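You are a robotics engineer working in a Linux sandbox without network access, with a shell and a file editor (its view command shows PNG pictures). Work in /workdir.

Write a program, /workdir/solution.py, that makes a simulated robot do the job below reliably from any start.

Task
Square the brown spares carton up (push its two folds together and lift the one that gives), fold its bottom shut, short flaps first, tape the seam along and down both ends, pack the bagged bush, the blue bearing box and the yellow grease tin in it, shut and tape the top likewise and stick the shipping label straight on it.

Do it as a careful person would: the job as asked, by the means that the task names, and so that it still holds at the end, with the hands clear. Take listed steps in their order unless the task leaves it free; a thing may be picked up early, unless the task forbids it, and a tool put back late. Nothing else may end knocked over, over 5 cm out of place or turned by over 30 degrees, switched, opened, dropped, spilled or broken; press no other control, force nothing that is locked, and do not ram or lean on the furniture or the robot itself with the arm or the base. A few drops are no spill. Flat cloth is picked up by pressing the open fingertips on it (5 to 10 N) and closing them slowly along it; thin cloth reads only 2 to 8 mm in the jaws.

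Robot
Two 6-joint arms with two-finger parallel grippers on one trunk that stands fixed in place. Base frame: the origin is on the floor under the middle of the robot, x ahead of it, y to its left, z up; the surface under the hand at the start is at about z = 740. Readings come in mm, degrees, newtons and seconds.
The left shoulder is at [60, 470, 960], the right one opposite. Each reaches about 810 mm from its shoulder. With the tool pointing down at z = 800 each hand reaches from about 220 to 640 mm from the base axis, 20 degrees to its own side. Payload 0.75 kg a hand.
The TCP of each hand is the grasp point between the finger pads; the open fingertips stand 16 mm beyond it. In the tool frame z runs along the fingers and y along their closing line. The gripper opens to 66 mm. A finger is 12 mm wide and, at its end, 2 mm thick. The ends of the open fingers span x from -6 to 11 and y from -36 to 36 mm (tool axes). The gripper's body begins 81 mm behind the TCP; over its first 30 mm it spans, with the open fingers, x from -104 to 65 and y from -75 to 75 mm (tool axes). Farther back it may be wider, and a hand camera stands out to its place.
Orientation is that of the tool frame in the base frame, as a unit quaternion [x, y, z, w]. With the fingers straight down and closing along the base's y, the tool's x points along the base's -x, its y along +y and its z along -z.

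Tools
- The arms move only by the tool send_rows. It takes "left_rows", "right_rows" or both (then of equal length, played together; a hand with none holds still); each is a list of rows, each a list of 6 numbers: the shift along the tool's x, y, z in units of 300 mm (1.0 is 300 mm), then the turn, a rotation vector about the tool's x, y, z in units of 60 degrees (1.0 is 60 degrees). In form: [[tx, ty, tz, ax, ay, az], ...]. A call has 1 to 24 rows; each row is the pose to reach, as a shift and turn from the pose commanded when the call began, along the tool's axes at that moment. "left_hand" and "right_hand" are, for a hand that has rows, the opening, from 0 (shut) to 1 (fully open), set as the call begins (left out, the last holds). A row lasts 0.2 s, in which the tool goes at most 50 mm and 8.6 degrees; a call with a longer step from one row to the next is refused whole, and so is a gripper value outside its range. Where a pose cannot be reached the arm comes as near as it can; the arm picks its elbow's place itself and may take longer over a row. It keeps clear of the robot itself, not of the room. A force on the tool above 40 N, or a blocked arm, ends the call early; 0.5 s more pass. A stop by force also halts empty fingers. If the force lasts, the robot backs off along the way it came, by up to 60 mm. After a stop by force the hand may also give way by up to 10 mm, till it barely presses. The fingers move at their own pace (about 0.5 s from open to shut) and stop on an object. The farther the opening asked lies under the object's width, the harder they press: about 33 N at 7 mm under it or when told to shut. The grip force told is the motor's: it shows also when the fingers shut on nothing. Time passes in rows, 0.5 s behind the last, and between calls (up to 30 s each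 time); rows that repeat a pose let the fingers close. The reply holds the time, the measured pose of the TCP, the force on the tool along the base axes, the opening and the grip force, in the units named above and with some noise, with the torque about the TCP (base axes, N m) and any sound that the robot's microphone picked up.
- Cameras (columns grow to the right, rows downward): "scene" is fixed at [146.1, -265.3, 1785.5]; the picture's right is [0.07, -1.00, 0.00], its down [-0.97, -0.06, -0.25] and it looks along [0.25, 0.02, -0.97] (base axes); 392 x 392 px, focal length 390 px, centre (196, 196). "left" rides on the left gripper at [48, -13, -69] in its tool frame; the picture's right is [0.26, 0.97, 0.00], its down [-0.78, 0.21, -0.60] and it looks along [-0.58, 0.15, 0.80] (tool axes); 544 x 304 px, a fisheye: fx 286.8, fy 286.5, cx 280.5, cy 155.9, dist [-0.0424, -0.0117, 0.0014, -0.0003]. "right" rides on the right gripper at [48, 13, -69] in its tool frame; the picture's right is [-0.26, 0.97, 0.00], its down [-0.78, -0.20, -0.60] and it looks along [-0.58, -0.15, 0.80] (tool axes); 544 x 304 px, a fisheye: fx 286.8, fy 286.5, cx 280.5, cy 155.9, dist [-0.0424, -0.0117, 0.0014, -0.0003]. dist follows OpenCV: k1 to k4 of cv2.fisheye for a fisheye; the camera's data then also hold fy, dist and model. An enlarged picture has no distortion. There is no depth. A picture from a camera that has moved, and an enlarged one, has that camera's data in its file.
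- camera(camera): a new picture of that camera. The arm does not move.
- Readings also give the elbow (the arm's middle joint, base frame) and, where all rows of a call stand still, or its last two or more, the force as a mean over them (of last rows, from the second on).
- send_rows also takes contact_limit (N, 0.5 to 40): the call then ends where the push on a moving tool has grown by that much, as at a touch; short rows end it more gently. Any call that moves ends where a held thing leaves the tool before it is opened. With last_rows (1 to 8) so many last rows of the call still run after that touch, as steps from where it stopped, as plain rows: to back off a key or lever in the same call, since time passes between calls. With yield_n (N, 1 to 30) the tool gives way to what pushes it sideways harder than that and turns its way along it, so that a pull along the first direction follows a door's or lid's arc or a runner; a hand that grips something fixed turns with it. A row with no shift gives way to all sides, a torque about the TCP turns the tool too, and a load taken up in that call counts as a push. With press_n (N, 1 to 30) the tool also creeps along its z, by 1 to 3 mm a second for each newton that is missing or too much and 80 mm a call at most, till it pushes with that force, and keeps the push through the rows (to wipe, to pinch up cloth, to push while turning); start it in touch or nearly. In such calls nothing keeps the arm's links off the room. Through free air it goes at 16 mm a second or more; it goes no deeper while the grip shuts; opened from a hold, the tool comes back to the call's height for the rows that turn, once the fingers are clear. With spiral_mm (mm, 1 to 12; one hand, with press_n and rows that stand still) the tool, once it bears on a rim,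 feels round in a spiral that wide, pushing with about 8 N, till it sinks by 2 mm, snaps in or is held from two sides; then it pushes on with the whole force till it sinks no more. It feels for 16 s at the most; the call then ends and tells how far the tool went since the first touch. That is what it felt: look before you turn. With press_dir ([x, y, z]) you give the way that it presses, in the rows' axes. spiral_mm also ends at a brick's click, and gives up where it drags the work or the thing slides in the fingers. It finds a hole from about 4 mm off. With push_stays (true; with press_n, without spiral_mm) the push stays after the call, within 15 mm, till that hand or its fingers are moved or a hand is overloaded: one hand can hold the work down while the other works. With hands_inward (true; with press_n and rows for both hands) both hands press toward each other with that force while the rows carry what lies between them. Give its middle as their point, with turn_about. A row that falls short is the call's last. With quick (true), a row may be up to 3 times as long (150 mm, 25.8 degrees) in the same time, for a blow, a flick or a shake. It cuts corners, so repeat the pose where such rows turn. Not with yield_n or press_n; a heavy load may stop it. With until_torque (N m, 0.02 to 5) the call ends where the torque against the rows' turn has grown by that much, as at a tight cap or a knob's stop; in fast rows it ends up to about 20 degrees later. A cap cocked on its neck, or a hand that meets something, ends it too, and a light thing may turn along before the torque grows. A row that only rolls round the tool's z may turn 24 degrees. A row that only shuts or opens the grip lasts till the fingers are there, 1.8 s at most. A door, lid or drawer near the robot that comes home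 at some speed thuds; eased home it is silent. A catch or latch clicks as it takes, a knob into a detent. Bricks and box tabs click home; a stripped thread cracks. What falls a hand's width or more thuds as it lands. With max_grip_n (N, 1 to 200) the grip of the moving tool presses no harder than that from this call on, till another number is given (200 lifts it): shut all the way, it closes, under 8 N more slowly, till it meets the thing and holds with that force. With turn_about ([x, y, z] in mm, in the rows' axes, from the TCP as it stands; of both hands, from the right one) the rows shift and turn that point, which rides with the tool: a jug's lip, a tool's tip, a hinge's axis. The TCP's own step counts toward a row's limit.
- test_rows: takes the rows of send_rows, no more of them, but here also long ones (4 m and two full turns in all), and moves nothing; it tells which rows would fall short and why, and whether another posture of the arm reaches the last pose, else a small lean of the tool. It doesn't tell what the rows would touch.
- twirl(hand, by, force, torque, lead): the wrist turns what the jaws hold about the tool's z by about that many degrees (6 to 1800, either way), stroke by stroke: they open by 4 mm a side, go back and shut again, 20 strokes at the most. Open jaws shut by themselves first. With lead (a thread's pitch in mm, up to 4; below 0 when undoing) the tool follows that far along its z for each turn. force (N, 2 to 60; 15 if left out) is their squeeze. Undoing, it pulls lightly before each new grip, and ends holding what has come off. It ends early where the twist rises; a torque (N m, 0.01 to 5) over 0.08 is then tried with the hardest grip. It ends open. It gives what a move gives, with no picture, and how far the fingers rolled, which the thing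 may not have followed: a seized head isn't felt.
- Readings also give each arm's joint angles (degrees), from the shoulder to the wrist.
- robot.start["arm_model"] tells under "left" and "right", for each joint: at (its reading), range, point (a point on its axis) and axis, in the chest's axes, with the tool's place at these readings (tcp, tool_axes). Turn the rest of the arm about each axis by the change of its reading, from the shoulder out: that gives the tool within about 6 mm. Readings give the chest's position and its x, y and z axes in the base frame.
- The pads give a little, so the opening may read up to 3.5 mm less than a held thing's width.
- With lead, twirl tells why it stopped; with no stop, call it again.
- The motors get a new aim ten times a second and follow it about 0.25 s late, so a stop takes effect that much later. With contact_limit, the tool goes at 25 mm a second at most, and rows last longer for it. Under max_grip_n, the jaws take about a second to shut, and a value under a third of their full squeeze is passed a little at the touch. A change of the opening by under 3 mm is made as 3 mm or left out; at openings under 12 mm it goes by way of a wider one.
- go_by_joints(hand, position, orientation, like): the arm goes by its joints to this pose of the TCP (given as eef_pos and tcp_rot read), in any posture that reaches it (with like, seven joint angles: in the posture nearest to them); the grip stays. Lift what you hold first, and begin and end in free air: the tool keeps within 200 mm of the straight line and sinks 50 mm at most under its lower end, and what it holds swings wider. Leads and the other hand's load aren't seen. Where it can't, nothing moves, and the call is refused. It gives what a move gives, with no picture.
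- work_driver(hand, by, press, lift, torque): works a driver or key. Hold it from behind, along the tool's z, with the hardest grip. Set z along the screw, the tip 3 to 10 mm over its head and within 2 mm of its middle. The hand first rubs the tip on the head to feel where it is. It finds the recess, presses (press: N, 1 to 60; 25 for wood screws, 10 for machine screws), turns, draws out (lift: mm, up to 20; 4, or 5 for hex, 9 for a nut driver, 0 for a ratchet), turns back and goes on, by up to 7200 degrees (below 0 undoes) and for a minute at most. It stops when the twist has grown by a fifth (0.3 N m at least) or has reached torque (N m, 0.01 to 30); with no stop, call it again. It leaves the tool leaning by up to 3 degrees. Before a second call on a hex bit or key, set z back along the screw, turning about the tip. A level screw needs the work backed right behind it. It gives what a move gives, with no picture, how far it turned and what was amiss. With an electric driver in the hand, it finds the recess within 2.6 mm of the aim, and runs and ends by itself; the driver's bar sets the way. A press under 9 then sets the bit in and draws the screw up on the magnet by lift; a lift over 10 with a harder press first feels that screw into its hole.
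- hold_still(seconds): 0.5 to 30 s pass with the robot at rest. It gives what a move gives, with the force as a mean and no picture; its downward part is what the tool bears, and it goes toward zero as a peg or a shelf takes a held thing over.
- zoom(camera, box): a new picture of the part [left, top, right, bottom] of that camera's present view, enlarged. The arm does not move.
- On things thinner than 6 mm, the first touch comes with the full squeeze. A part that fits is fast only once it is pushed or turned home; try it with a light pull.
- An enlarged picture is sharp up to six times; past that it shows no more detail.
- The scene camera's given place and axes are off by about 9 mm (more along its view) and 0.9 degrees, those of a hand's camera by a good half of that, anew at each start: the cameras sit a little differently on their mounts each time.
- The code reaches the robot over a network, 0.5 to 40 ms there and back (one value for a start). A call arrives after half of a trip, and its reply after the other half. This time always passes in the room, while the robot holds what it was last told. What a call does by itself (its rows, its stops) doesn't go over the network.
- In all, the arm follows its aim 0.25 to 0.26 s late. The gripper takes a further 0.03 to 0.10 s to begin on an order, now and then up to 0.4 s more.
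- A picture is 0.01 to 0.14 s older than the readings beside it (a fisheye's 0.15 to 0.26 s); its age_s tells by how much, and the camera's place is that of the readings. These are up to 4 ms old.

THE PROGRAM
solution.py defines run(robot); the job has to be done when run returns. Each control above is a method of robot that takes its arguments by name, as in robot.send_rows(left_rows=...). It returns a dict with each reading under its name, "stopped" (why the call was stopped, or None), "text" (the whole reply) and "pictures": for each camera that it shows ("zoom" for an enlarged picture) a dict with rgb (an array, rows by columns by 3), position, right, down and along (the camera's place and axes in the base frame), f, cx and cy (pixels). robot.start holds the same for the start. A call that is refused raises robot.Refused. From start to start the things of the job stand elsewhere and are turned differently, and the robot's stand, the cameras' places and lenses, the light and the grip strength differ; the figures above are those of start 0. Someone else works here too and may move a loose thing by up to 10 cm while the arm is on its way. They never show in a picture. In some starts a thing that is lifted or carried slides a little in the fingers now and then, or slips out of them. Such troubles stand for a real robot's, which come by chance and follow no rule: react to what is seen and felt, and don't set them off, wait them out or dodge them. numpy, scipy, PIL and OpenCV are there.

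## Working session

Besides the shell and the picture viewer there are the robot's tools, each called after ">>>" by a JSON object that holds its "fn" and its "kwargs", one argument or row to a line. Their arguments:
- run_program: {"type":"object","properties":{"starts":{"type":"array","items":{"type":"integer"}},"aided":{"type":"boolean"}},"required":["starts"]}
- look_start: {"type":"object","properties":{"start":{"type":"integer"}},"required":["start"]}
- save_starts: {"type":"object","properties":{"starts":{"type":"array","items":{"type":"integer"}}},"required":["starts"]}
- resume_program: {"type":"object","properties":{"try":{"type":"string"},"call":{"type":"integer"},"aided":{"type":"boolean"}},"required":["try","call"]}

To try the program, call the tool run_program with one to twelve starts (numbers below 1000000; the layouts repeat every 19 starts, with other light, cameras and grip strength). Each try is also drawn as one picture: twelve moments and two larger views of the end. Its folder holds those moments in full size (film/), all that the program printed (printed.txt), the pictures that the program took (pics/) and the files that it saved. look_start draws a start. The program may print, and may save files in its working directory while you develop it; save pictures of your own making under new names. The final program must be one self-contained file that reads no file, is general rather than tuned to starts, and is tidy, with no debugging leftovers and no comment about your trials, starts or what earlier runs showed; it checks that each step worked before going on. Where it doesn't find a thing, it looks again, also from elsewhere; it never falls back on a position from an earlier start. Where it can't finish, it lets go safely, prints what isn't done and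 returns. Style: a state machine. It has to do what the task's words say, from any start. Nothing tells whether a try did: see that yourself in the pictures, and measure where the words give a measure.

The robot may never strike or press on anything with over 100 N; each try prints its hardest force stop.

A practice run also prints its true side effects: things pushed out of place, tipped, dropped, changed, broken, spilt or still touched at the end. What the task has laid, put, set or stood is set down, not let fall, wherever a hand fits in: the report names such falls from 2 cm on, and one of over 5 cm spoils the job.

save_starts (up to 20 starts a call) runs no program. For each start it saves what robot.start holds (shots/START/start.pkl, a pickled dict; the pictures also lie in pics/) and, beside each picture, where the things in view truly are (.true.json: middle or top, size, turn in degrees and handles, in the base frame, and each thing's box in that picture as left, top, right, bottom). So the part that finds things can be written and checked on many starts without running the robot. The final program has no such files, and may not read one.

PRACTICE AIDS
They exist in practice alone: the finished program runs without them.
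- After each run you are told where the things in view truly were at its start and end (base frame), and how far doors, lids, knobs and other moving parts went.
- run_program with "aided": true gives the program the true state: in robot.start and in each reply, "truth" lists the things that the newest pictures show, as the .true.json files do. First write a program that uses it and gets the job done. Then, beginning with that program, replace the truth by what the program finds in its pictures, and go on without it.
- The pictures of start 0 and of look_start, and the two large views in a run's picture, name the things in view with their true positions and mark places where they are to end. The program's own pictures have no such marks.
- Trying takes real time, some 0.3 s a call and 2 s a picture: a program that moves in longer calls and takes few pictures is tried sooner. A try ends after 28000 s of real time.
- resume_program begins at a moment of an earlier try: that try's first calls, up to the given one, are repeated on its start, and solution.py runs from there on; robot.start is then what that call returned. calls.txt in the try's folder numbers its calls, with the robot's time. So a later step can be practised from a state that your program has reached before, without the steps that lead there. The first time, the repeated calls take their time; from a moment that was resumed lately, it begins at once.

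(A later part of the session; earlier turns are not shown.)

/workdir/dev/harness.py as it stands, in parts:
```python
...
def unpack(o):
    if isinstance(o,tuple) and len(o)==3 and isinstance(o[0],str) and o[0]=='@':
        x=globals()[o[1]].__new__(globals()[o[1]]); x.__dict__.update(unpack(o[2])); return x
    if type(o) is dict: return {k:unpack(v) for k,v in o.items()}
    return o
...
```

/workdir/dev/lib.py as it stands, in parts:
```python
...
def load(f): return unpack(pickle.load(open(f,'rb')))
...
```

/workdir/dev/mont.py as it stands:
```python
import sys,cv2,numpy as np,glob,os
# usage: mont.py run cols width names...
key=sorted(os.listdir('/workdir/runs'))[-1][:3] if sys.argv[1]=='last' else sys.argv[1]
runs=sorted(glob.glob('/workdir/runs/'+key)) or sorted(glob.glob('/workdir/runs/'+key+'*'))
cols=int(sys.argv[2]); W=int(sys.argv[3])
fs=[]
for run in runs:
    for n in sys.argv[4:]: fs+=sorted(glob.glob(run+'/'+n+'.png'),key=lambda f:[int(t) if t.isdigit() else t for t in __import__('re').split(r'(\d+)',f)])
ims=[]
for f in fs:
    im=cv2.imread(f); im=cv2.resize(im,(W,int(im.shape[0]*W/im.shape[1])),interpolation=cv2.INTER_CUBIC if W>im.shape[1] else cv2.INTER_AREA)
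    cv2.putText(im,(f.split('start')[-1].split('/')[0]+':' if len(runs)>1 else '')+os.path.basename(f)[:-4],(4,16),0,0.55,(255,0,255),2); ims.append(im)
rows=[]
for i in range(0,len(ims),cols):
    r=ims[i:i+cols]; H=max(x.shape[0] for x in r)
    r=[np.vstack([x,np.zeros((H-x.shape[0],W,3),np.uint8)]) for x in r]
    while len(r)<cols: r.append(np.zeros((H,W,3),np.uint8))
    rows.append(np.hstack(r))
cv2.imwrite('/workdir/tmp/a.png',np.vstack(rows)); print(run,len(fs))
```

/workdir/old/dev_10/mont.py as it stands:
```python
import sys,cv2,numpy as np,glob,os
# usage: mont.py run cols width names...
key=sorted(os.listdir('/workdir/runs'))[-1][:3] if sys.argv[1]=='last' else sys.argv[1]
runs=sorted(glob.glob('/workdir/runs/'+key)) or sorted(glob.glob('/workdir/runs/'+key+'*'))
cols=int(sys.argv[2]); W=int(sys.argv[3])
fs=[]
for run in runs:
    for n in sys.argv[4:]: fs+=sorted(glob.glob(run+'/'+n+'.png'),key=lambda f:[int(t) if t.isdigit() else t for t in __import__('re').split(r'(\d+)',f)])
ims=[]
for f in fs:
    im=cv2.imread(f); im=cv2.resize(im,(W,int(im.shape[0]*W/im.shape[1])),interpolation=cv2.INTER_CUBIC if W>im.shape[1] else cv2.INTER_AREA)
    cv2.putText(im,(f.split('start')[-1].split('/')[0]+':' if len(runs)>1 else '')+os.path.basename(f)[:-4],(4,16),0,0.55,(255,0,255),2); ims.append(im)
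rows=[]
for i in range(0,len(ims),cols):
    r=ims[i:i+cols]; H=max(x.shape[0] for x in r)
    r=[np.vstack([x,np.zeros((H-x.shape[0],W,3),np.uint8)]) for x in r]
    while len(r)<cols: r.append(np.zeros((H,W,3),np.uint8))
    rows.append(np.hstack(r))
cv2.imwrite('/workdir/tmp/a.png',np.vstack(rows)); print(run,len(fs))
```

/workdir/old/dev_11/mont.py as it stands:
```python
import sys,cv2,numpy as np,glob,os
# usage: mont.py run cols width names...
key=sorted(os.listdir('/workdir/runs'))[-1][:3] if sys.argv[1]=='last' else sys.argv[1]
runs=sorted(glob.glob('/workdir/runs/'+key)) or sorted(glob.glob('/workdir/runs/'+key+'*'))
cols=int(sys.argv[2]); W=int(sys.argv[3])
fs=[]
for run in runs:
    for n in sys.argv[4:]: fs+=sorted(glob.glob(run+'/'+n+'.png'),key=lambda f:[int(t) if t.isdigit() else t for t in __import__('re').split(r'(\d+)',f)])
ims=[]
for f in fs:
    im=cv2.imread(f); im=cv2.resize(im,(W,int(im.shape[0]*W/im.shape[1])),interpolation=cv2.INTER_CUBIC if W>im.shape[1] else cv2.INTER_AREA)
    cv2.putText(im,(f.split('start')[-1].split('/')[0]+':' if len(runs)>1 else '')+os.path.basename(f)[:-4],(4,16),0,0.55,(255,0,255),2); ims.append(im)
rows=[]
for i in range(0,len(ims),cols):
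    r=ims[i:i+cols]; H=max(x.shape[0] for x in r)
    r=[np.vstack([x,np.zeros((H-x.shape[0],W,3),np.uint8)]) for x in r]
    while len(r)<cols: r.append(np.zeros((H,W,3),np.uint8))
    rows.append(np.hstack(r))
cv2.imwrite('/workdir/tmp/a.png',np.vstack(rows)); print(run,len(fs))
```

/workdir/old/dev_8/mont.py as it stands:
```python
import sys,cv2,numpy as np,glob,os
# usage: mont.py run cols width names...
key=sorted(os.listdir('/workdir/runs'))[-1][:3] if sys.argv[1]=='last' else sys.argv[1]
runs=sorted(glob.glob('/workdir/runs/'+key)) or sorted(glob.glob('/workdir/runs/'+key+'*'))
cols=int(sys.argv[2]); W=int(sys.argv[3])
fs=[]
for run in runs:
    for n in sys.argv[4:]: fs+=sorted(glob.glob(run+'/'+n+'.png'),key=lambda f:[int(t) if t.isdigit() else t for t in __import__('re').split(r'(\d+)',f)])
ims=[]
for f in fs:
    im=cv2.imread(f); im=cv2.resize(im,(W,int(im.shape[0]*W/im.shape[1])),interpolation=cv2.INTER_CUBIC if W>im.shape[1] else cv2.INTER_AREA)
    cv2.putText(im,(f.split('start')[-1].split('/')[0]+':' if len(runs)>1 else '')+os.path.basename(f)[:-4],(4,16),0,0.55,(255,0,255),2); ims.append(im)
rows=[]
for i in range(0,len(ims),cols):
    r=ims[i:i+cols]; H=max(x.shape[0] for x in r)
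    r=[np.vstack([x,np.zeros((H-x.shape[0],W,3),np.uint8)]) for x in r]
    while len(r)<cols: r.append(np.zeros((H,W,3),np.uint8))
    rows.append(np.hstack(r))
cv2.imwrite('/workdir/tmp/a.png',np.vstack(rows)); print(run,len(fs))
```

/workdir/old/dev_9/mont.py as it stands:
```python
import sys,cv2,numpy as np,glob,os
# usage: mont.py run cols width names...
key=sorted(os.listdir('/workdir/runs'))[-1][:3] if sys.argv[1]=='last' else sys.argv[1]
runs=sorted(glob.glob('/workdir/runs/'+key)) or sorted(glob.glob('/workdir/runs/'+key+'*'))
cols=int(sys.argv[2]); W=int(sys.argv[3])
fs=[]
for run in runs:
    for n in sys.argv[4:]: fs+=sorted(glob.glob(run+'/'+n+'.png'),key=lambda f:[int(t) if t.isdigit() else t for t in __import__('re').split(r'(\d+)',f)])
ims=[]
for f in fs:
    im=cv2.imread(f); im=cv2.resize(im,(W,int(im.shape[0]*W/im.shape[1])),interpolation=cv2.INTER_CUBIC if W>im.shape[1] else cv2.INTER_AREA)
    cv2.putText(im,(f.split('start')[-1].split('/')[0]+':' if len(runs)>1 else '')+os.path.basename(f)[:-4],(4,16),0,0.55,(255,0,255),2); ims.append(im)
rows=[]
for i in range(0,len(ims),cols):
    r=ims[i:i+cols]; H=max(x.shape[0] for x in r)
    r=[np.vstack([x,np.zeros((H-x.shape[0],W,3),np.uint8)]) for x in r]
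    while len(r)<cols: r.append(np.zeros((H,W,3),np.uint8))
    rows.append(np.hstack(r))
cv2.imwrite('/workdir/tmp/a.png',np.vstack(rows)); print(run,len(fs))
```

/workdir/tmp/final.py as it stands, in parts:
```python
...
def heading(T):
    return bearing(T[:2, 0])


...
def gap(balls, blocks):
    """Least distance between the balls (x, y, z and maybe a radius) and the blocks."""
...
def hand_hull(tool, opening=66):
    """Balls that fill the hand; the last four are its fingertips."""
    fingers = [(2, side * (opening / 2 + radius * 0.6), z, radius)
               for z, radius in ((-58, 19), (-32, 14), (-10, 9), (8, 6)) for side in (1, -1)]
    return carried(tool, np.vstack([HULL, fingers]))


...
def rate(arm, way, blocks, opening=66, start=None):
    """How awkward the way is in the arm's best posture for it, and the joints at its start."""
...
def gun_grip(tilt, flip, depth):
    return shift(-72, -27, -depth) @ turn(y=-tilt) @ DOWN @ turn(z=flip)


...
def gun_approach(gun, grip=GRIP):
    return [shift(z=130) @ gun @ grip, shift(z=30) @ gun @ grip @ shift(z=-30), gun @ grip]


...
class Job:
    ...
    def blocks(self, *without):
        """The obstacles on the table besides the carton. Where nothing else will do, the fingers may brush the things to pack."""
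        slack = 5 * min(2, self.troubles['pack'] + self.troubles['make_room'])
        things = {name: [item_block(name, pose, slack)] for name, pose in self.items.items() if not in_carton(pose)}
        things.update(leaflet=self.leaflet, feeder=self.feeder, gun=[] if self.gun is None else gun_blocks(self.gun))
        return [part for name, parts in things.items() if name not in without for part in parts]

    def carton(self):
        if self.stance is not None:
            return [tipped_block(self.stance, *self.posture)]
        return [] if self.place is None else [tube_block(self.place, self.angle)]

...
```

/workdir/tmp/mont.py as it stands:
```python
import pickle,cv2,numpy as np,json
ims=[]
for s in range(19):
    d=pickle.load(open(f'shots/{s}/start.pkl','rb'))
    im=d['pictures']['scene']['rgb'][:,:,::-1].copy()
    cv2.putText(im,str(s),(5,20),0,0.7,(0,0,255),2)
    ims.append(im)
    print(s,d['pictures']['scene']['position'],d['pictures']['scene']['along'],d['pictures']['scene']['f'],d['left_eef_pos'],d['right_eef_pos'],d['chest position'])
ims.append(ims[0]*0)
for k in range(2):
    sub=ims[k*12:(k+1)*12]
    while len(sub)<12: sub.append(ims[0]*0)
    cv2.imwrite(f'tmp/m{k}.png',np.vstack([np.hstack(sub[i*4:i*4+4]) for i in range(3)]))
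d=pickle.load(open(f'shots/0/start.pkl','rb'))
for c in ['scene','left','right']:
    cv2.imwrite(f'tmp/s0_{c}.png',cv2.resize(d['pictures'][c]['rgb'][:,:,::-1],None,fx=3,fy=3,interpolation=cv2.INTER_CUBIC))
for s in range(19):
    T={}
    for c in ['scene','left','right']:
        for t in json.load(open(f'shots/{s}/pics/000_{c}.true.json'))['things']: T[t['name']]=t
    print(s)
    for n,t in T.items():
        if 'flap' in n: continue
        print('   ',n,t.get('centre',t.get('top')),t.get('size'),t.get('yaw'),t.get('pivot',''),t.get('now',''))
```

```bash
cd /workdir; awk '/^== turn_over/{f=1} f' runs/103_start68/log.txt | sed -e 's/  */ /g' | grep -v "rest" | cut -c1-150 | head -75
```

```text
== turn_over #281 t 496
CHOSE turn (26, (22, 0, 90), array([ 72., 26., 109., 38., -28., -115.])) (39, (-15, 15, -25, -1), array([ -0., 51., 65., 57., 112., -143.]))
#287 squeeze l p [301 -81 855] e [-1.9 -3. 4. ] F [-10 12 1] w 0.0 q [ 71 38 102 30 -33 -106]
#287 squeeze r p [ 475 -298 851] e [-1.3 -0.7 -2.7] F [ 8 -10 -2] w 50.0 q [ 2 56 70 55 104 -150]
#290 turned l p [313 -69 856] e [-1.7 -4.4 7.5] F [-7 9 1] w 0.0 q [ 68 37 104 24 -34 78]
#290 turned r p [ 456 -309 847] e [-1.2 -2.2 -1.2] F [ 4 -10 1] w 50.0 q [ 0 44 89 54 89 25]
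== pack #293 t 523
 STANCE [ 378.2 -189.4] 29.6 share 0.99 400 
 stance err [-6.1 4.7 -0.4]
 TRUTH carton@[ 461 -147 792] y-60.0 t90
 ITEM bagged [456. 67.] err [-6.1 1.7] 0 z [740.0, 780.0] tilt 0
 ITEM blue b [299. 45.] err [-6.7 3.1] -1 z [740.0, 762.0] tilt 0
 ITEM yellow [322. 163.] err [-6.4 2.4] 0 z [740.0, 770.0] tilt 0
CARRY right bagged bush 999
CARRY right bagged bush 73 [ 73. 49. 59. -30. 57. 69.] [ 52. 10. 88. -30. 70. 73.]
CARRY right bagged bush 999
CARRY right bagged bush 95 [ 65. 40. 75. -17. 37. 29.] [ 52. 10. 88. -30. 70. 73.]
CARRY right bagged bush 78 [ 67. 39. 78. -19. 36. 32.] [ 52. 10. 88. -30. 70. 73.]
CARRY right bagged bush 999
CARRY right bagged bush 100 [ 71. 46. 65. -30. 54. 68.] [ 52. 10. 88. -30. 70. 73.]
CARRY right bagged bush 999
CARRY right bagged bush 999
CARRY right bagged bush 999
CARRY right bagged bush 999
CARRY right bagged bush 76 [ 73. 44. 67. -31. 54. 71.] [ 52. 10. 88. -30. 70. 73.]
CARRY right bagged bush 999
CARRY right bagged bush 67 [ 68. 34. 86. -21. 33. 36.] [ 52. 10. 88. -30. 70. 73.]
CARRY right bagged bush 89 [ 69. 38. 81. -21. 35. 36.] [ 52. 10. 88. -30. 70. 73.]
CARRY right bagged bush 999
CARRY right bagged bush 999
CARRY right bagged bush 999
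CARRY right bagged bush 999
CARRY right bagged bush 999
CARRY right bagged bush 999
CARRY right bagged bush 999
CARRY right bagged bush 999
CARRY right bagged bush 999
CARRY right bagged bush 999
CARRY right bagged bush 999
CARRY right bagged bush 999
CARRY right bagged bush 999
CARRY right bagged bush 999
CARRY right bagged bush 999
CARRY right bagged bush 999
CARRY right bagged bush 999
CARRY right bagged bush 999
CARRY right bagged bush 999
CARRY right bagged bush 999
CARRY right bagged bush 999
CARRY right bagged bush 999
CARRY right bagged bush 999
CARRY right bagged bush 999
CARRY right bagged bush 999
CARRY right bagged bush 62 [ 75. 43. 70. -32. 54. 74.] [ 52. 10. 88. -30. 70. 73.]
CARRY right bagged bush 999
CARRY right bagged bush 999
CARRY right bagged bush 999
CARRY right bagged bush 999
CARRY right bagged bush 999
CARRY left bagged bush 25 [51. 30. 87. -6. 48. 29.] [49. 30. 87. -1. 47. 8.]
CARRY right bagged bush 999
ASIDE bagged bush left [455.9 66.7] [400. 80.] True
CARRY left bagged bush 25 [51. 30. 87. -6. 48. 29.] [49. 30. 87. -1. 47. 8.]
 ITEM bagged [455. 66.] err [-7.4 1.2] 0 z [740.0, 780.0] tilt 0
#305 at l p [458 61 773] e [ 1.2 -3.5 3.2] F [ 0 -1 1] w 66.0 q [47 48 72 -5 44 23]
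#312 down l p [402 78 773] e [ 0.9 -0.3 6.4] F [-3 3 9] w 40.8 q [49 39 90 -1 34 8]
== pack #314 t 551
 STANCE [ 377.8 -190. ] 29.6 share 0.99 400 
 stance err [-6.7 4.4 -0.4]
 TRUTH carton@[ 461 -147 792] y-60.0 t90
 ITEM bagged [400. 80.] err [-4. 0.] 0 z [740.0, 780.0] tilt 0
 ITEM blue b [299. 45.] err [-6.7 3.1] -1 z [740.0, 762.0] tilt 0
 ITEM yellow [322. 163.] err [-6.4 2.4] 0 z [740.0, 770.0] tilt 0
CARRY right bagged bush 73 [ 73. 49. 59. -30. 57. 69.] [ 52. 10. 88. -30. 70. 73.]
CARRY right bagged bush 73 [ 73. 49. 59. -30. 57. 69.] [ 52. 10. 88. -30. 70. 73.]
```

```bash
cd /workdir; awk '/^== pack #314/{f=1} f' runs/103_start68/log.txt | sed -e 's/  */ /g' | grep -vE "rest|^CARRY|STANCE|^CHOSE" | cut -c1-150 | head -64; python3 dev/mont.py 103_start68 3 500 $(cd runs/103_start68; ls v*z.png | sed 's/.png//' | awk '{n=substr($0,2,3)+0; if(n>330&&n<470) print}' | awk 'NR%4==1' | head -6)
```

```text
== pack #314 t 551
 stance err [-6.7 4.4 -0.4]
 TRUTH carton@[ 461 -147 792] y-60.0 t90
 ITEM bagged [400. 80.] err [-4. 0.] 0 z [740.0, 780.0] tilt 0
 ITEM blue b [299. 45.] err [-6.7 3.1] -1 z [740.0, 762.0] tilt 0
 ITEM yellow [322. 163.] err [-6.4 2.4] 0 z [740.0, 770.0] tilt 0
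 ITEM bagged [392. 81.] err [-11.6 1.2] 0 z [740.0, 780.0] tilt 0
#328 at r p [400 80 768] e [-0.8 -3.1 -2.1] F [-1 -2 2] w 66.0 q [ 66 65 42 -28 56 61]
#336 down r p [ 404 -178 775] e [-0.9 -2.6 0.3] F [ 1 -1 1] w 41.1 q [ 52 33 106 -47 36 102]
== check_packed #338 t 589
 PACKED bagged bush True
 ITEM bagged [ 399. -177.] err [-10.5 2.4] 0 z [744.0, 784.0] tilt 0
== pack #341 t 591
 stance err [-7.4 4.4 -0.4]
 TRUTH carton@[ 461 -147 792] y-60.0 t90
 ITEM blue b [299. 45.] err [-6.7 3.1] -1 z [740.0, 762.0] tilt 0
 ITEM yellow [322. 163.] err [-6.4 2.4] 0 z [740.0, 770.0] tilt 0
 ITEM blue b [295. 40.] err [-10.6 -1.9] 0 z [740.0, 762.0] tilt 0
#353 at r p [300 42 764] e [ 1.2 -0.1 0.2] F [ 0 -2 2] w 66.0 q [ 72 46 82 -37 33 67]
 STOP #360 stopped in row 4 (right hand): the force on the tool passed its limit at 43 N (the readings are from after the stop); the commanded pose is
TROUBLE pack stopped in row 4 (right hand): the force on the tool passed its limit at 43 N (the readings are from after the stop); the commanded pose 
#368 down r p [299 44 765] e [0. 1.4 4.2] F [-1 -2 1] w 51.3 q [ 72 46 82 -36 33 66]
== check_packed #373 t 643
 PACKED blue bearing box False
== pack #376 t 647
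 stance err [-5.8 0.1 -0.3]
 TRUTH carton@[552 -54 792] y-68.0 t90
ASTRAY [119.2 40.9 0. 0. 0. -9.3] 0
#384 squeeze l p [420 41 824] e [5. 0.5 3.4] F [-6 15 1] w 0.0 q [ 37 41 105 -56 -47 -13]
#384 squeeze r p [ 514 -222 816] e [-2.2 -0.9 -3. ] F [ 8 -12 -2] w 50.0 q [ 9 49 85 69 69 17]
#385 turned l p [323 -62 844] e [7. 2.3 3.6] F [-8 15 1] w 0.0 q [ 57 39 103 -34 -36 -21]
#385 turned r p [ 453 -309 837] e [-2.7 -1.5 -2.6] F [ 7 -12 -1] w 50.3 q [-1 41 96 57 80 9]
== pack #388 t 677
 stance err [-6.9 2.2 0.3]
 TRUTH carton@[ 466 -143 792] y-60.0 t90
 ITEM blue b [295. 40.] err [-9.6 -1.9] 0 z [740.0, 762.0] tilt 0
 ITEM yellow [322. 163.] err [-6.4 2.4] 0 z [740.0, 770.0] tilt 0
 ITEM blue b [294. 41.] err [-10.7 -1. ] 0 z [740.0, 762.0] tilt 0
#401 at r p [294 38 763] e [ 0.5 -2.1 -0.5] F [0 0 1] w 66.0 q [ 72 45 84 -37 32 68]
#410 down r p [ 340 -171 773] e [-1.9 0. 4.6] F [-3 -5 14] w 51.3 q [ 36 39 94 23 63 -139]
== check_packed #412 t 713
 PACKED blue bearing box True
 ITEM blue b [ 348. -166.] err [10.1 0.2] 15 z [747.0, 769.0] tilt 0
== pack #415 t 717
 stance err [ 3.6 5.3 -0.6]
 TRUTH carton@[ 424 -191 792] y-80.0 t90
ASTRAY [-45.4 9.6 0. 0. 0. -21.6] 0
#423 squeeze l p [320 -65 827] e [ 3.8 -0.4 5.5] F [-3 15 1] w 0.0 q [ 61 41 104 -12 -36 10]
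#423 squeeze r p [ 360 -342 817] e [-1.3 -1.3 -2.2] F [ 2 -13 -3] w 50.3 q [-10 29 133 75 64 -14]
#424 turned l p [322 -64 845] e [5.9 1.5 3.9] F [-7 13 -1] w 0.0 q [ 61 38 105 -13 -33 12]
#424 turned r p [ 453 -312 836] e [-2.6 -4. -2.8] F [ 3 -11 -1] w 50.3 q [-1 41 97 57 80 9]
== pack #427 t 738
 stance err [-5.8 2.4 0.2]
 TRUTH carton@[ 458 -151 792] y-60.0 t90
 ITEM yellow [322. 163.] err [-6.4 2.4] 0 z [740.0, 770.0] tilt 0
ASIDE yellow grease tin left [321.6 163.4] [320. 80.] True
 ITEM yellow [321. 164.] err [-6.5 2.7] 0 z [740.0, 770.0] tilt 0
#436 at l p [325 161 767] e [ 0.3 -1.1 1.3] F [0 0 2] w 66.0 q [ 49 31 106 1 41 22]
#443 down l p [321 78 767] e [-1. -0.3 4. ] F [-2 3 9] w 46.2 q [56 40 89 1 50 14]
== pack #445 t 764
 stance err [-5.7 2.1 0.2]
 TRUTH carton@[ 458 -151 792] y-60.0 t90
 ITEM yellow [320. 80.] err [-4. 1.] 0 z [740.0, 770.0] tilt 0
 ITEM yellow [314. 78.] err [-10.3 -1.4] 0 z [740.0, 770.0] tilt 0
/workdir/runs/103_start68 3
```

View /workdir/tmp/a.png

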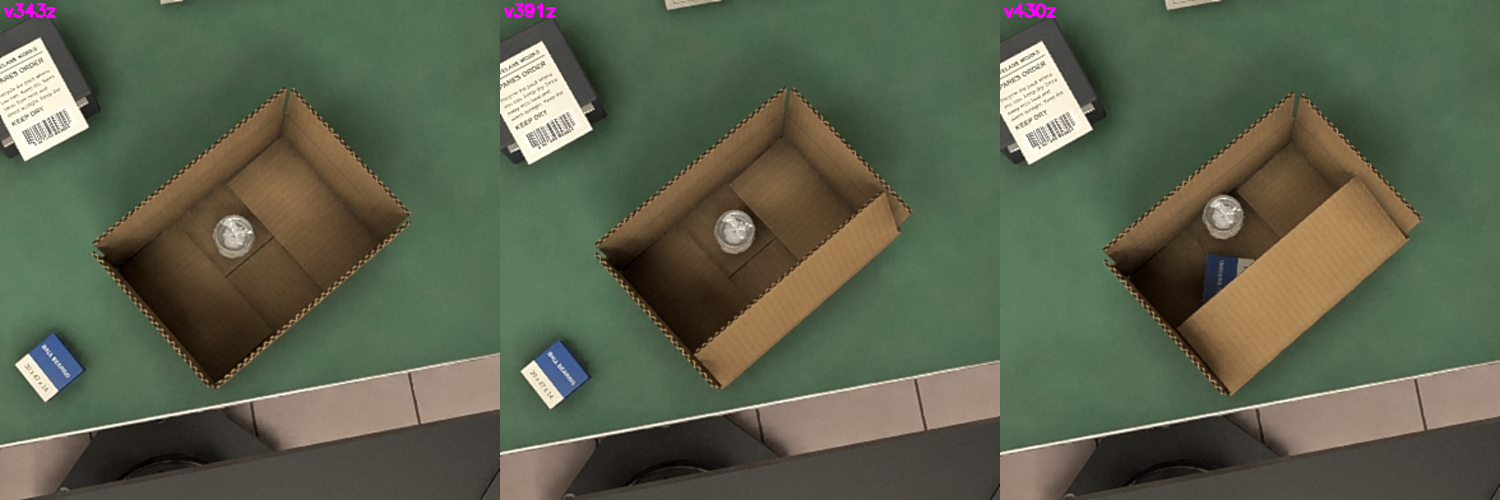

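```bash
cd /workdir; awk '/^== take_gun/{f=1} f' runs/103_start50/log.txt | sed -e 's/  */ /g' -e 's/ (the readings.*//' -e 's/; the commanded.*//' | grep -vE "rest|^CARRY|STANCE|^CHOSE|^# |long |stance err|STOP|longs|hold " | cut -c1-150 | head -70
```

```text
== take_gun #255 t 424
 TRUTH carton@[ 242 -241 876] y-68.0 t90 bbf=90 btf=6 bw=91 fbf=90 lbf=91 lw=89 rbf=90 rw=89
 GUN [ 422. -681.] 10
 gun 59 (360, -600, 1030, 25) 116 [-54. 7. 124. 44. 43. 82.]
#266 at r p [ 357 -720 759] e [ 1.4 -0.1 0.8] F [-4 3 8] w 45.6 q [-54 29 126 71 31 48]
== tape #271 t 456
 gun in hand: roller [ -1.1 -2.4 -36.3] [-2.1 -1.9 2.5 0.6 13. 0.3]
 INHAND mid [ 2.9 5. -4.5] handle [ 2.6 5.4 -3.8] roller~ [ 3.4 4.4 -5.6] w 21.8 20.6
SLID
#282 down r p [ 357 -720 760] e [ 0.7 -0.2 2.3] F [-2 1 1] w 21.8 q [-54 28 126 71 32 48]
== take_gun #284 t 484
 TRUTH carton@[ 242 -241 876] y-68.0 t90 bbf=90 btf=6 bw=91 fbf=90 lbf=91 lw=89 rbf=90 rw=89
 GUN [ 423. -680.] 10
 gun 59 (360, -600, 1030, 25) 122 [-53. 7. 124. 44. 43. 83.]
#294 at r p [ 353 -721 759] e [-4.6 -2. 1.1] F [-4 3 7] w 45.2 q [-54 28 127 71 31 48]
TROUBLE take_gun stopped in row 10 (right hand): the held thing left the tool
== place_gun #301 t 513
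 TRUTH carton@[ 242 -241 876] y-68.0 t90 pe gun@[ 405 -710 769] y8.0 t0
 GUN [ 434. -700.] 8 err [-8. -4. 0.3]
== ready_gun #306 t 519
 TRUTH carton@[ 242 -241 876] y-68.0 t90 pe gun@[ 405 -710 769] y8.0 t0
 GUN [ 434. -700.] 8 err [-7.9 -4. 0.3]
 gun 63 (360, -600, 1030, 25) 89 [-54. 10. 120. 43. 43. 85.]
 TRUTH carton@[ 242 -241 876] y-68.0 t90 pe gun@[ 405 -710 769] y8.0 t0
== take_gun #329 t 560
 TRUTH carton@[ 241 -241 876] y-68.0 t90 bbf=90 btf=6 bw=91 fbf=90 lbf=91 lw=89 rbf=90 rw=89
 GUN [ 434. -700.] 8
 gun 59 (360, -600, 1030, 25) 89 [-54. 10. 120. 43. 43. 85.]
#340 at r p [ 368 -737 759] e [ 1.2 -0.2 1.5] F [-3 2 4] w 44.9 q [-53 30 122 68 31 54]
== tape #345 t 594
SLID
TROUBLE tape stopped in row 13 (right hand): the held thing left the tool
== place_gun #354 t 615
 TRUTH carton@[ 241 -241 876] y-68.0 t90 pe gun@[ 191 -640 767] y39.0 t174
 GUN [ 218. -627.] 25 err [ -8.9 -17.4 -13.6]
NUDGE [ 218.3 -627.4] 25 [0. 0. 1.] -> [ 434.3 -699.9] 8
TROUBLE place_gun stopped in row 4 (right hand): the force on the tool passed its limit at 40 N
== place_gun #366 t 632
 TRUTH carton@[ 241 -241 876] y-68.0 t90 pe gun@[ 192 -639 767] y37.0 t174
 GUN fallen [ 235. -644.] 26 [ 0.1 0. -1. ] true tilt 174 handle err [-1.4 4.6 2.7]
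NUDGE [ 235.4 -643.6] 26 [ 0.1 0. -1. ] -> [ 434.3 -699.9] 8
#378 at r p [ 99 -680 759] e [ 1. -0.2 -1.6] F [0 0 1] w 44.9 q [-96 18 143 29 38 28]
 SWUNG tcp [ 306. -750. 787.] err [ 6. -3.5 5.3] tilt 2 yaw 9.0 handle-tcp 21 z [736.0, 805.0] w 21.8 F [-5.5 3.2 10.9]
== place_gun #386 t 675
 TRUTH carton@[ 241 -241 876] y-68.0 t90 pe gun@[ 390 -716 769] y9.0 t0
 GUN [ 418. -706.] 9 err [-8.3 -4.1 0.2]
== check_tape #391 t 682
 TRUTH carton@[ 241 -241 876] y-68.0 t90 pe gun@[ 390 -716 769] y9.0 t0
TAPE [0. 0. 0.]
== ready_gun #400 t 693
 TRUTH carton@[ 241 -241 876] y-68.0 t90 pe gun@[ 390 -716 769] y9.0 t0
 GUN [ 418. -705.] 9 err [-8.3 -3.9 0.3]
 gun 63 (360, -600, 1030, 25) 88 [-56. 10. 120. 43. 45. 82.]
 TRUTH carton@[ 241 -241 876] y-68.0 t90 pe gun@[ 390 -716 769] y9.0 t0
== take_gun #424 t 734
 TRUTH carton@[ 241 -241 876] y-68.0 t90 bbf=90 bw=91 fbf=90 lbf=91 lw=89 rbf=90 rw=89
 GUN [ 419. -705.] 9
 gun 59 (360, -600, 1030, 25) 88 [-56. 10. 120. 43. 45. 82.]
#435 at r p [ 353 -745 759] e [ 0.8 -1.9 1.3] F [-4 3 9] w 44.9 q [-56 30 122 67 32 52]
== tape #440 t 768
SLID
TROUBLE tape stopped in row 22 (right hand): the held thing left the tool
== place_gun #447 t 784
 TRUTH carton@[ 241 -241 876] y-68.0 t90
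 GUN [ 469. -523.] 98 err [-4.6 4.9 0.3]
NUDGE [ 468.5 -523. ] 98 [0. 0. 1.] -> [ 418.7 -705.2] 9
TROUBLE place_gun the right arm finds no clear way to do it | expect:117 < choose:687 < shift_gun:1752 < move_gun:2288 < place_gun:2462
== place_gun #454 t 794
 TRUTH carton@[ 241 -241 876] y-68.0 t90
 GUN [ 469. -523.] 98 err [-4.4 4.3 0.3]
```

```bash
cd /workdir; grep -B12 -A14 "TROUBLE ready_gun" runs/103_start59/log.txt | sed -e 's/  */ /g' | grep -vE "rest|STANCE|^CHOSE" | cut -c1-150; tail -12 runs/103_start59/log.txt | cut -c1-150; python3 dev/mont.py 103_start59 2 600 end film/*1[01]* ; ls runs/103_start59/film
```

```text
#511 squeeze l p [309 -58 823] e [ 3.3 -0.5 2.9] F [-8 16 3] w 0.0 q [ 59 41 106 -33 -37 66]
#511 squeeze r p [ 421 -313 819] e [-1.7 -1.7 0.1] F [ 9 -13 -2] w 50.1 q [ -3 38 108 64 75 2]
#512 turned l p [284 -67 842] e [1.8 1.2 1.2] F [-6 15 0] w 0.0 q [ 62 38 107 -29 -34 64]
#512 turned r p [ 393 -323 837] e [-4.3 0.2 -2.6] F [ 7 -12 -2] w 50.1 q [ -4 33 115 62 75 2]
== ready_gun #515 t 851
 stance err [-37.6 1. -0.7]
 TRUTH carton@[ 417 -157 792] y-64.0 t90 pe gun@[ 394 -637 769] y10.0 t0
ASTRAY [-36.8 0.5 0. 0. 0. -0.7] 90
#524 squeeze l p [272 -81 877] e [ 5.3 -4.7 9.8] F [0 0 1] w 0.0 q [ 65 32 103 -42 -19 34]
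#524 squeeze r p [ 375 -312 862] e [-9.8 17.1 -0.2] F [ 4 -2 -2] w 50.0 q [ 2 40 99 48 97 65]
TROUBLE ready_gun the hands do not feel the carton between them | expect:117 < turn_carton:1464 < set_upright:2263 < astray:2275 < ready_gun:2397
== ready_gun #531 t 885
 stance err [-1.6 -0.9 -0.6]
 TRUTH carton@[ 410 -144 792] y-64.0 t90 pe gun@[ 394 -637 769] y10.0 t0
ASTRAY [-1.4 13.3 0. 0. 0. -0.6] 0
#538 squeeze l p [278 -58 823] e [ 1.3 -1. 3. ] F [-7 16 2] w 0.0 q [ 62 39 110 -28 -38 62]
#538 squeeze r p [ 389 -313 819] e [-1.6 -0.7 -0.8] F [ 8 -13 -3] w 50.1 q [ -1 35 113 59 74 15]
#539 turned l p [284 -69 843] e [1. 0.1 2.1] F [-7 14 0] w 0.0 q [ 62 38 107 -30 -34 65]
#539 turned r p [ 396 -323 837] e [-3.3 -0.1 -2.6] F [ 3 -12 -2] w 50.1 q [ -3 34 111 56 78 18]
== ready_gun #542 t 908
 stance err [-1.9 -1.1 -0.2]
== stick_label #691 t 1205
   LABEL true [2.  5.2 3.3] 1 39 [899.0, 965.0]
   hangs [ 6.2  4.   0.  -0.   0.   1.6]
CHOSE right Job.stick_label.make [30.  1.] 19 [  6.   2. 114.  27.  79.  57.]
== check_label #721 t 1243
   STANCE [ 308.8 -208.5] 30.8 share 0.99 400 
   stance err [-2.8  0.8 -0.2]
   TRUTH  carton@[ 386 -163  792] y-59.0 t90 pe gun@[ 356 -631  769] y-8.0 t0
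LABEL [-42.6  -5.    0.    0.    0.   90.5]
   TRUTH end carton@[ 386 -163  792] y-59.0 t90 pe gun@[ 356 -631  769] y-8.0 t0
   LABEL true [-38.3  -8.   -4. ] 1 0 [845.0, 846.0]
END t 1248 calls 726 [] {'fold_longs': 1, 'ready_gun': 1}
/workdir/runs/103_start59 3
00_0s.png
01_39s.png
02_70s.png
03_134s.png
04_194s.png
05_300s.png
06_416s.png
07_517s.png
08_644s.png
09_894s.png
10_1078s.png
11_1249s.png
```

```bash
cd /workdir; python3 dev/mont.py 103_start59 3 520 end 'film/11*' v512z v517z v518z v533z; ls runs/103_start59/v51*; ls runs/103_start50/v3[34]*png runs/103_start50/v4[34]*png; cp tmp/a.png tmp/b.png; python3 dev/mont.py 103_start50 3 520 v273r v347r v442r
```

```text
/workdir/runs/103_start59 3
runs/103_start59/v518z.pkl
runs/103_start59/v518z.png
runs/103_start50/v331z.png
runs/103_start50/v334r.png
runs/103_start50/v347r.png
runs/103_start50/v442r.png
runs/103_start50/v448z.png
runs/103_start50/v449s.png
/workdir/runs/103_start50 3
```

View /workdir/tmp/b.png

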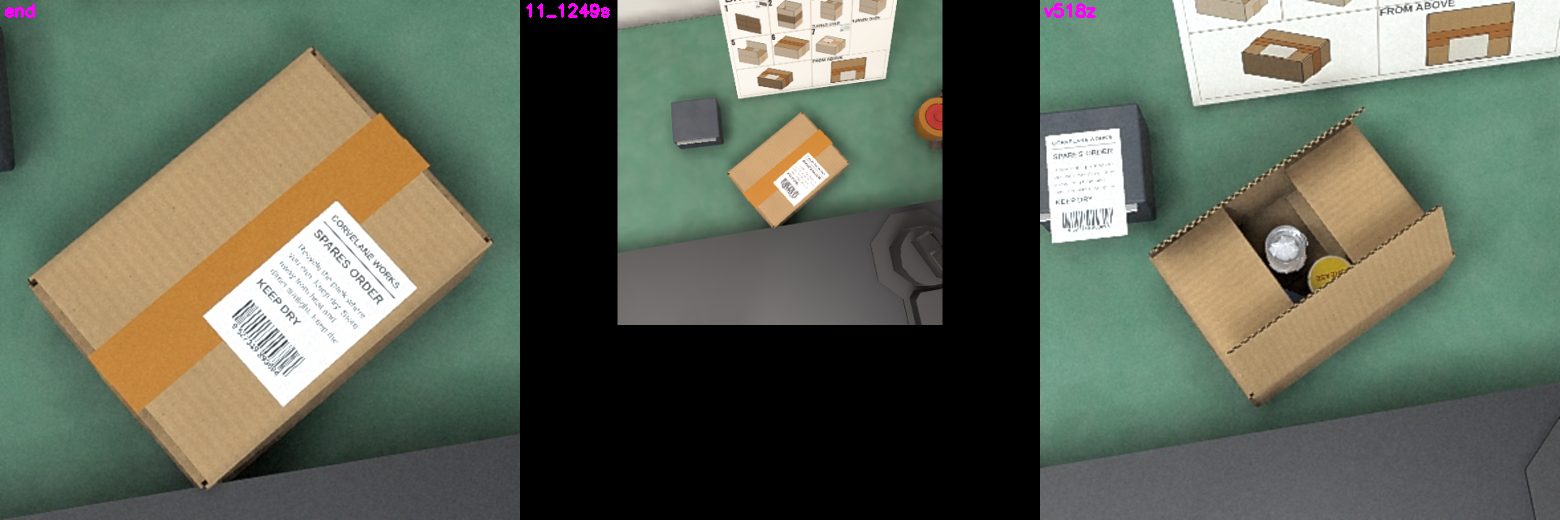

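View /workdir/tmp/a.png

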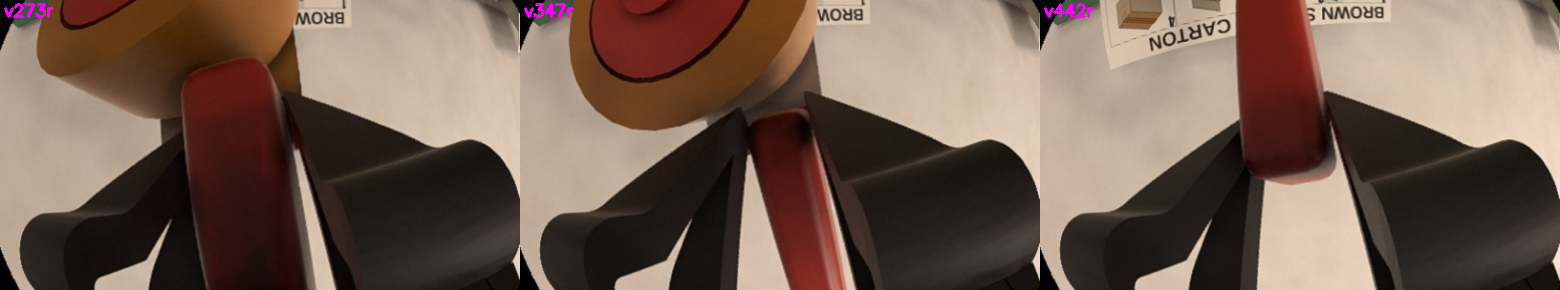

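```bash
cd /workdir; sed -n '1,177p' dev/p4_plan.py | sed -n '1,112p'; sed -n '/^def plan_stance/,/^def plan_turn/p' dev/p7_act.py | head -60
```

```text
# ---------------------------------------------------------------- keeping clear of things

HULL = V(*[(x, y, -96, 14) for x in (7, -7) for y in (63, -63)], [0, 28, -97, 23], [0, -28, -97, 23], [0, 0, -135, 32], [0, 0, -168, 33], [0, 0, -200, 38],
         [-70, 0, -135, 24], [-40, 0, -135, 20], [48, 0, -75, 20],
         *[(-92, y, z, 13) for y in (10, -10) for z in (-117, -153)])  # the hand as balls: x, y, z, radius
PARK = {'left': shift(280, 470, 1050) @ DOWN, 'right': shift(170, -720, 1050) @ DOWN}


def block(pose, *size):
    """An obstacle about this pose: a box by its three sizes, or a drum by its width and height."""
    return inv(pose), V(*size) / 2


TABLE_TOP, TRUNK = block(shift(400, 0, TABLE - 500), 3000, 3000, 1000), block(shift(-72, 0, 800), 500, 1210, 64)


def gap(balls, blocks):
    """Least distance between the balls (x, y, z and maybe a radius) and the blocks."""
    least = np.inf
    for frame, half in blocks:
        p = np.abs(apply(frame, balls[:, :3]))
        p = (p if len(half) == 3 else np.c_[norm(p[:, :2], axis=1), p[:, 2]]) - half
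        least = min(least, (norm(np.maximum(p, 0), axis=1) + np.minimum(p.max(1), 0) - balls[:, 3:].sum(1)).min())
    return least


def apart(some, others):
    return (norm(some[:, None, :3] - others[:, :3], axis=2) - some[:, None, 3] - others[:, 3]).min()


def carried(pose, balls):
    return np.c_[apply(pose, balls[:, :3]), balls[:, 3:]]


def skin(quads, step=30):
    """Points all over the quads, as balls of no size."""
    rows = [np.linspace(a + (d - a) * t, b + (c - b) * t, int(norm(b - a) / step) + 2)
            for a, b, c, d in quads for t in np.linspace(0, 1, int(norm(d - a) / step) + 2)]
    return np.pad(np.vstack(rows), ((0, 0), (0, 1)))


def hand_hull(tool, opening=66):
    """Balls that fill the hand; the last four are its fingertips."""
    fingers = [(2, side * (opening / 2 + radius * 0.6), z, radius)
               for z, radius in ((-58, 19), (-32, 14), (-10, 9), (8, 6)) for side in (1, -1)]
    return carried(tool, np.vstack([HULL, fingers]))


def hull(arm, q, opening):
    """Balls that fill the load, the forearm and the hand at these joint readings."""
    _, elbow, fore, _, tool = links(arm.hand, q + arm.offset)
    forearm = np.c_[np.linspace(elbow[:3, 3], fore[:3, 3], 6), np.full(6, 38)]
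    return np.vstack([carried(tool, arm.load), forearm, hand_hull(tool, opening)]) + np.r_[arm.base, 0]


def dense(way, step=35, swing=10):
    out = [way[0]]
    for A, B in zip(way, way[1:]):
        leg = local(A, B)
        count = int(max(norm(leg[:3]) / step, norm(leg[3:]) / swing)) + 1
        out += [A @ small(leg * j / count) for j in range(1, count + 1)]
    return out


def follow(arm, way, start):
    """The joints all along the way; None where the arm falls short."""
    path = [start]
    for T in dense(way):
        path.append(arm.solve(T, path[-1], 4))
        if path[-1] is None:
            return None
    return np.array(path[1:])


def rate(arm, way, blocks, opening=66, start=None):
    """How awkward the way is in the arm's best posture for it, and the joints at its start."""
    best = np.inf, None
    for path in (follow(arm, way, q) for q in (arm.postures(way[0]) if start is None else [start])):
        if path is not None:
            balls = np.array([hull(arm, q, opening) for q in path])
            room = min(gap(balls.reshape(-1, 4), [TRUNK, *blocks]), gap(balls[:, len(arm.load):-4].reshape(-1, 4), [TABLE_TOP]))
            jolt = np.abs(np.diff(path, axis=0)).max(initial=0)
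            cost = (2 * jolt + 2 * max(0, 25 - np.abs(path[:, 4]).min()) + max(0, 20 - min(map(margin, path)))
                    + 2 * max(0, 32 - path[:, 2].min()) + 0.05 * np.abs(path[:, 3:]).mean(0).sum() + 4 * max(0, 20 - room))
            if room > 0 and jolt < 60 and cost < best[0]:
                best = cost, path[0]
    return best


def best_of(arm, make, options, blocks, opening=66, dislike=lambda *option: 0):
    """Of the ways make(*option), the least awkward: its cost, its option and the joints at its start."""
    rated = [(rate(arm, make(*option), blocks, opening), option) for option in options]
    return min(((cost + dislike(*option), option, q) for (cost, q), option in rated), key=lambda entry: entry[0])


def choose(arm, make, *terms):
    cost, option, q = best_of(arm, make, *terms)
    expect(q is not None, f'the {arm.hand} arm finds no clear way to do it')
    say('CHOSE', arm.hand, make.__qualname__.replace('.<locals>', ''), V(*option), round(cost), q.round())  # DEV
    return option, q


def choose_both(rig, make, options, blocks):
    """The options of the least awkward ways make(hand, option) on which the shut hands keep apart; the joints at their starts."""
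    rated = [[(*rate(rig.arm[hand], make(hand, option), blocks, 0), option) for option in options[hand]] for hand in HANDS]
    best = np.inf, None
    for left, right in itertools.product(*rated):
        ways = make('left', left[2]), make('right', right[2])
        room = min(apart(hand_hull(A, 0), hand_hull(B, 0)) for A, B in itertools.zip_longest(*ways, fillvalue=ways[1][-1]))
        cost = left[0] + right[0] + 3 * max(0, 20 - room)
def plan_stance(rig, table, blocks):
    """Where the carton should stand, so that it has room and the hands can turn it."""
    best = np.inf, None
    for rank, (x, y, yaw) in enumerate(STANCES):
        stance = level(x, y, TABLE, yaw)
        points = grid(stance @ shift(z=50), 2 * BACK, 2 * END, 11).reshape(-1, 3)
        cost = (3 * rank + 3 * max(0, 30 - gap(points, [TRUNK, *blocks])) + 3 * max(0, 15 - gap(work_room(stance), blocks))
                + 1.5 * max(0, 10 - inside(table, points).min()))
        for start, posture in ((level(x - 15, y - 50), (TALL, OPEN, -90)), (stance, (LOW, OPEN, -180))):
            if cost < best[0]:
                cost += sum(entry[0] - 25 for entry in plan_turn(rig, start, stance, posture, -posture[2], blocks).values()) / 2
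        if cost < best[0]:
            best = cost, stance
    expect(best[1] is not None, 'there is no room to stand the carton up')
    say('STANCE plan', best[1][:2, 3], round(heading(best[1])), round(best[0]))  # DEV
    return best[1]


def turning_frames(start, end, posture, angle, blocks):
    """Poses of the carton's middle on its way to the end, lifted clear of the table, the trunk and the blocks."""
    points = skin(box_faces(*carton_box(*posture)))
    shares, swing = np.linspace(0, 1, max(abs(angle) // 15, 3) + 1), wrap(heading(end) - heading(start))
    choices = sorted(itertools.product(range(0, 49, 12), [0], range(20, 101, 10)), key=lambda by: by[0] + by[2] / 2)
    frames, lifts = [], []
    for t in shares:
        T = level(*start[:2, 3] * (1 - t) + end[:2, 3] * t, 0, heading(start) + swing * t) @ turn(y=angle * t)
        T[2, 3] = TABLE - carried(T, points)[:, 2].min()
        frames.append(T)
        lifts.append(next((by for least in (18, 8, 0) for by in choices if gap(carried(shift(*by) @ T, points), [TRUNK, *blocks]) > least), choices[0]))
    lifts = np.maximum(ndimage.maximum_filter1d(lifts, 3, 0) - 10, np.maximum(lifts, np.outer(20 + 10 * sin(180 * shares), Z)))
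    return frames[:1] + [shift(*by) @ T for by, T in zip(lifts, frames)] + frames[-1:], np.r_[0, shares, 1]


def plan_turn(rig, start, end, posture, angle, blocks):
```

```bash
cd /workdir; ls runs/103_start50/ck_4* | tr '\n' ' '; cat > tmp/t15.py <<'EOF'
exec(open('/workdir/dev/lib.py').read())
import glob
job=unpack(pickle.load(open('/workdir/runs/103_start50/ck_454_place_gun.pkl','rb'))[1])
gun,goal=job.gun,job.gun_goal; arm=job.rig.arm['right']; blocks=job.blocks('gun')+job.carton()
print(gun[:3,3],heading(gun),goal[:3,3],job.work[:2,3],heading(job.work))
for tilt in (35,20,10,0,-15):
  for flip in (180,0):
    grip=gun_grip(tilt,flip,6)
    print(tilt,flip,'pick',rate(arm,gun_approach(gun,grip),blocks,45),'put',rate(arm,gun_approach(goal,grip),blocks,45),[round(gap(hand_hull(gun@grip,45),[b])) for b in job.leaflet])
EOF
python3 tmp/t15.py | sed 's/np.float64//g;s/array//g' | cut -c1-200
```

```text
runs/103_start50/ck_400_ready_gun.pkl runs/103_start50/ck_406_fold_longs.pkl runs/103_start50/ck_424_take_gun.pkl runs/103_start50/ck_440_tape.pkl runs/103_start50/ck_447_place_gun.pkl runs/103_start50/ck_454_place_gun.pkl runs/103_start50/ck_460_place_gun.pkl runs/103_start50/ck_466_place_gun.pkl runs/103_start50/ck_472_check_tape.pkl runs/103_start50/ck_480_ready_gun.pkl runs/103_start50/ck_488_place_gun.pkl runs/103_start50/ck_494_ready_gun.pkl [ 468.5 -523.   769. ] 98.30483167431989 [ 418.7 -705.2  769. ] [ 325. -215.] 21.0
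35 180 pick (inf, None) put ((21.012622876856565), ([-56.4,   9.4, 119.6,  41.9,  45.6,  83.1])) [-34]
35 0 pick (inf, None) put ((23.20158468139735), ([-56.4,   9.4, 119.6,  41.9,  45.6, -96.9])) [-34]
20 180 pick (inf, None) put ((17.77842964836741), ([-49.6,   9.8, 113.3,  18.5,  48. , 107.4])) [-31]
20 0 pick (inf, None) put ((16.876892231458303), ([-49.6,   9.8, 113.3,  18.5,  48. , -72.6])) [-31]
10 180 pick (inf, None) put ((17.74034323753783), ([-45.1,  11.7, 108.5,   5.5,  53.4, 120.3])) [-27]
10 0 pick (inf, None) put ((15.035659232888595), ([-45.1,  11.7, 108.5,   5.5,  53.4, -59.7])) [-27]
0 180 pick (inf, None) put ((18.676087293201412), ([-41. ,  14.7, 103.4,  -4.7,  60.7, 130. ])) [-24]
0 0 pick (inf, None) put ((14.674439265619494), ([-41. ,  14.7, 103.4,  -4.7,  60.7, -50. ])) [-24]
-15 180 pick (inf, None) put ((20.171728274918436), ([-35.5,  20.9,  95.2, -16. ,  73.3, 139.5])) [-21]
-15 0 pick (inf, None) put ((14.991883074762061), ([-35.5,  20.9,  95.2, -16. ,  73.3, -40.5])) [-21]
```

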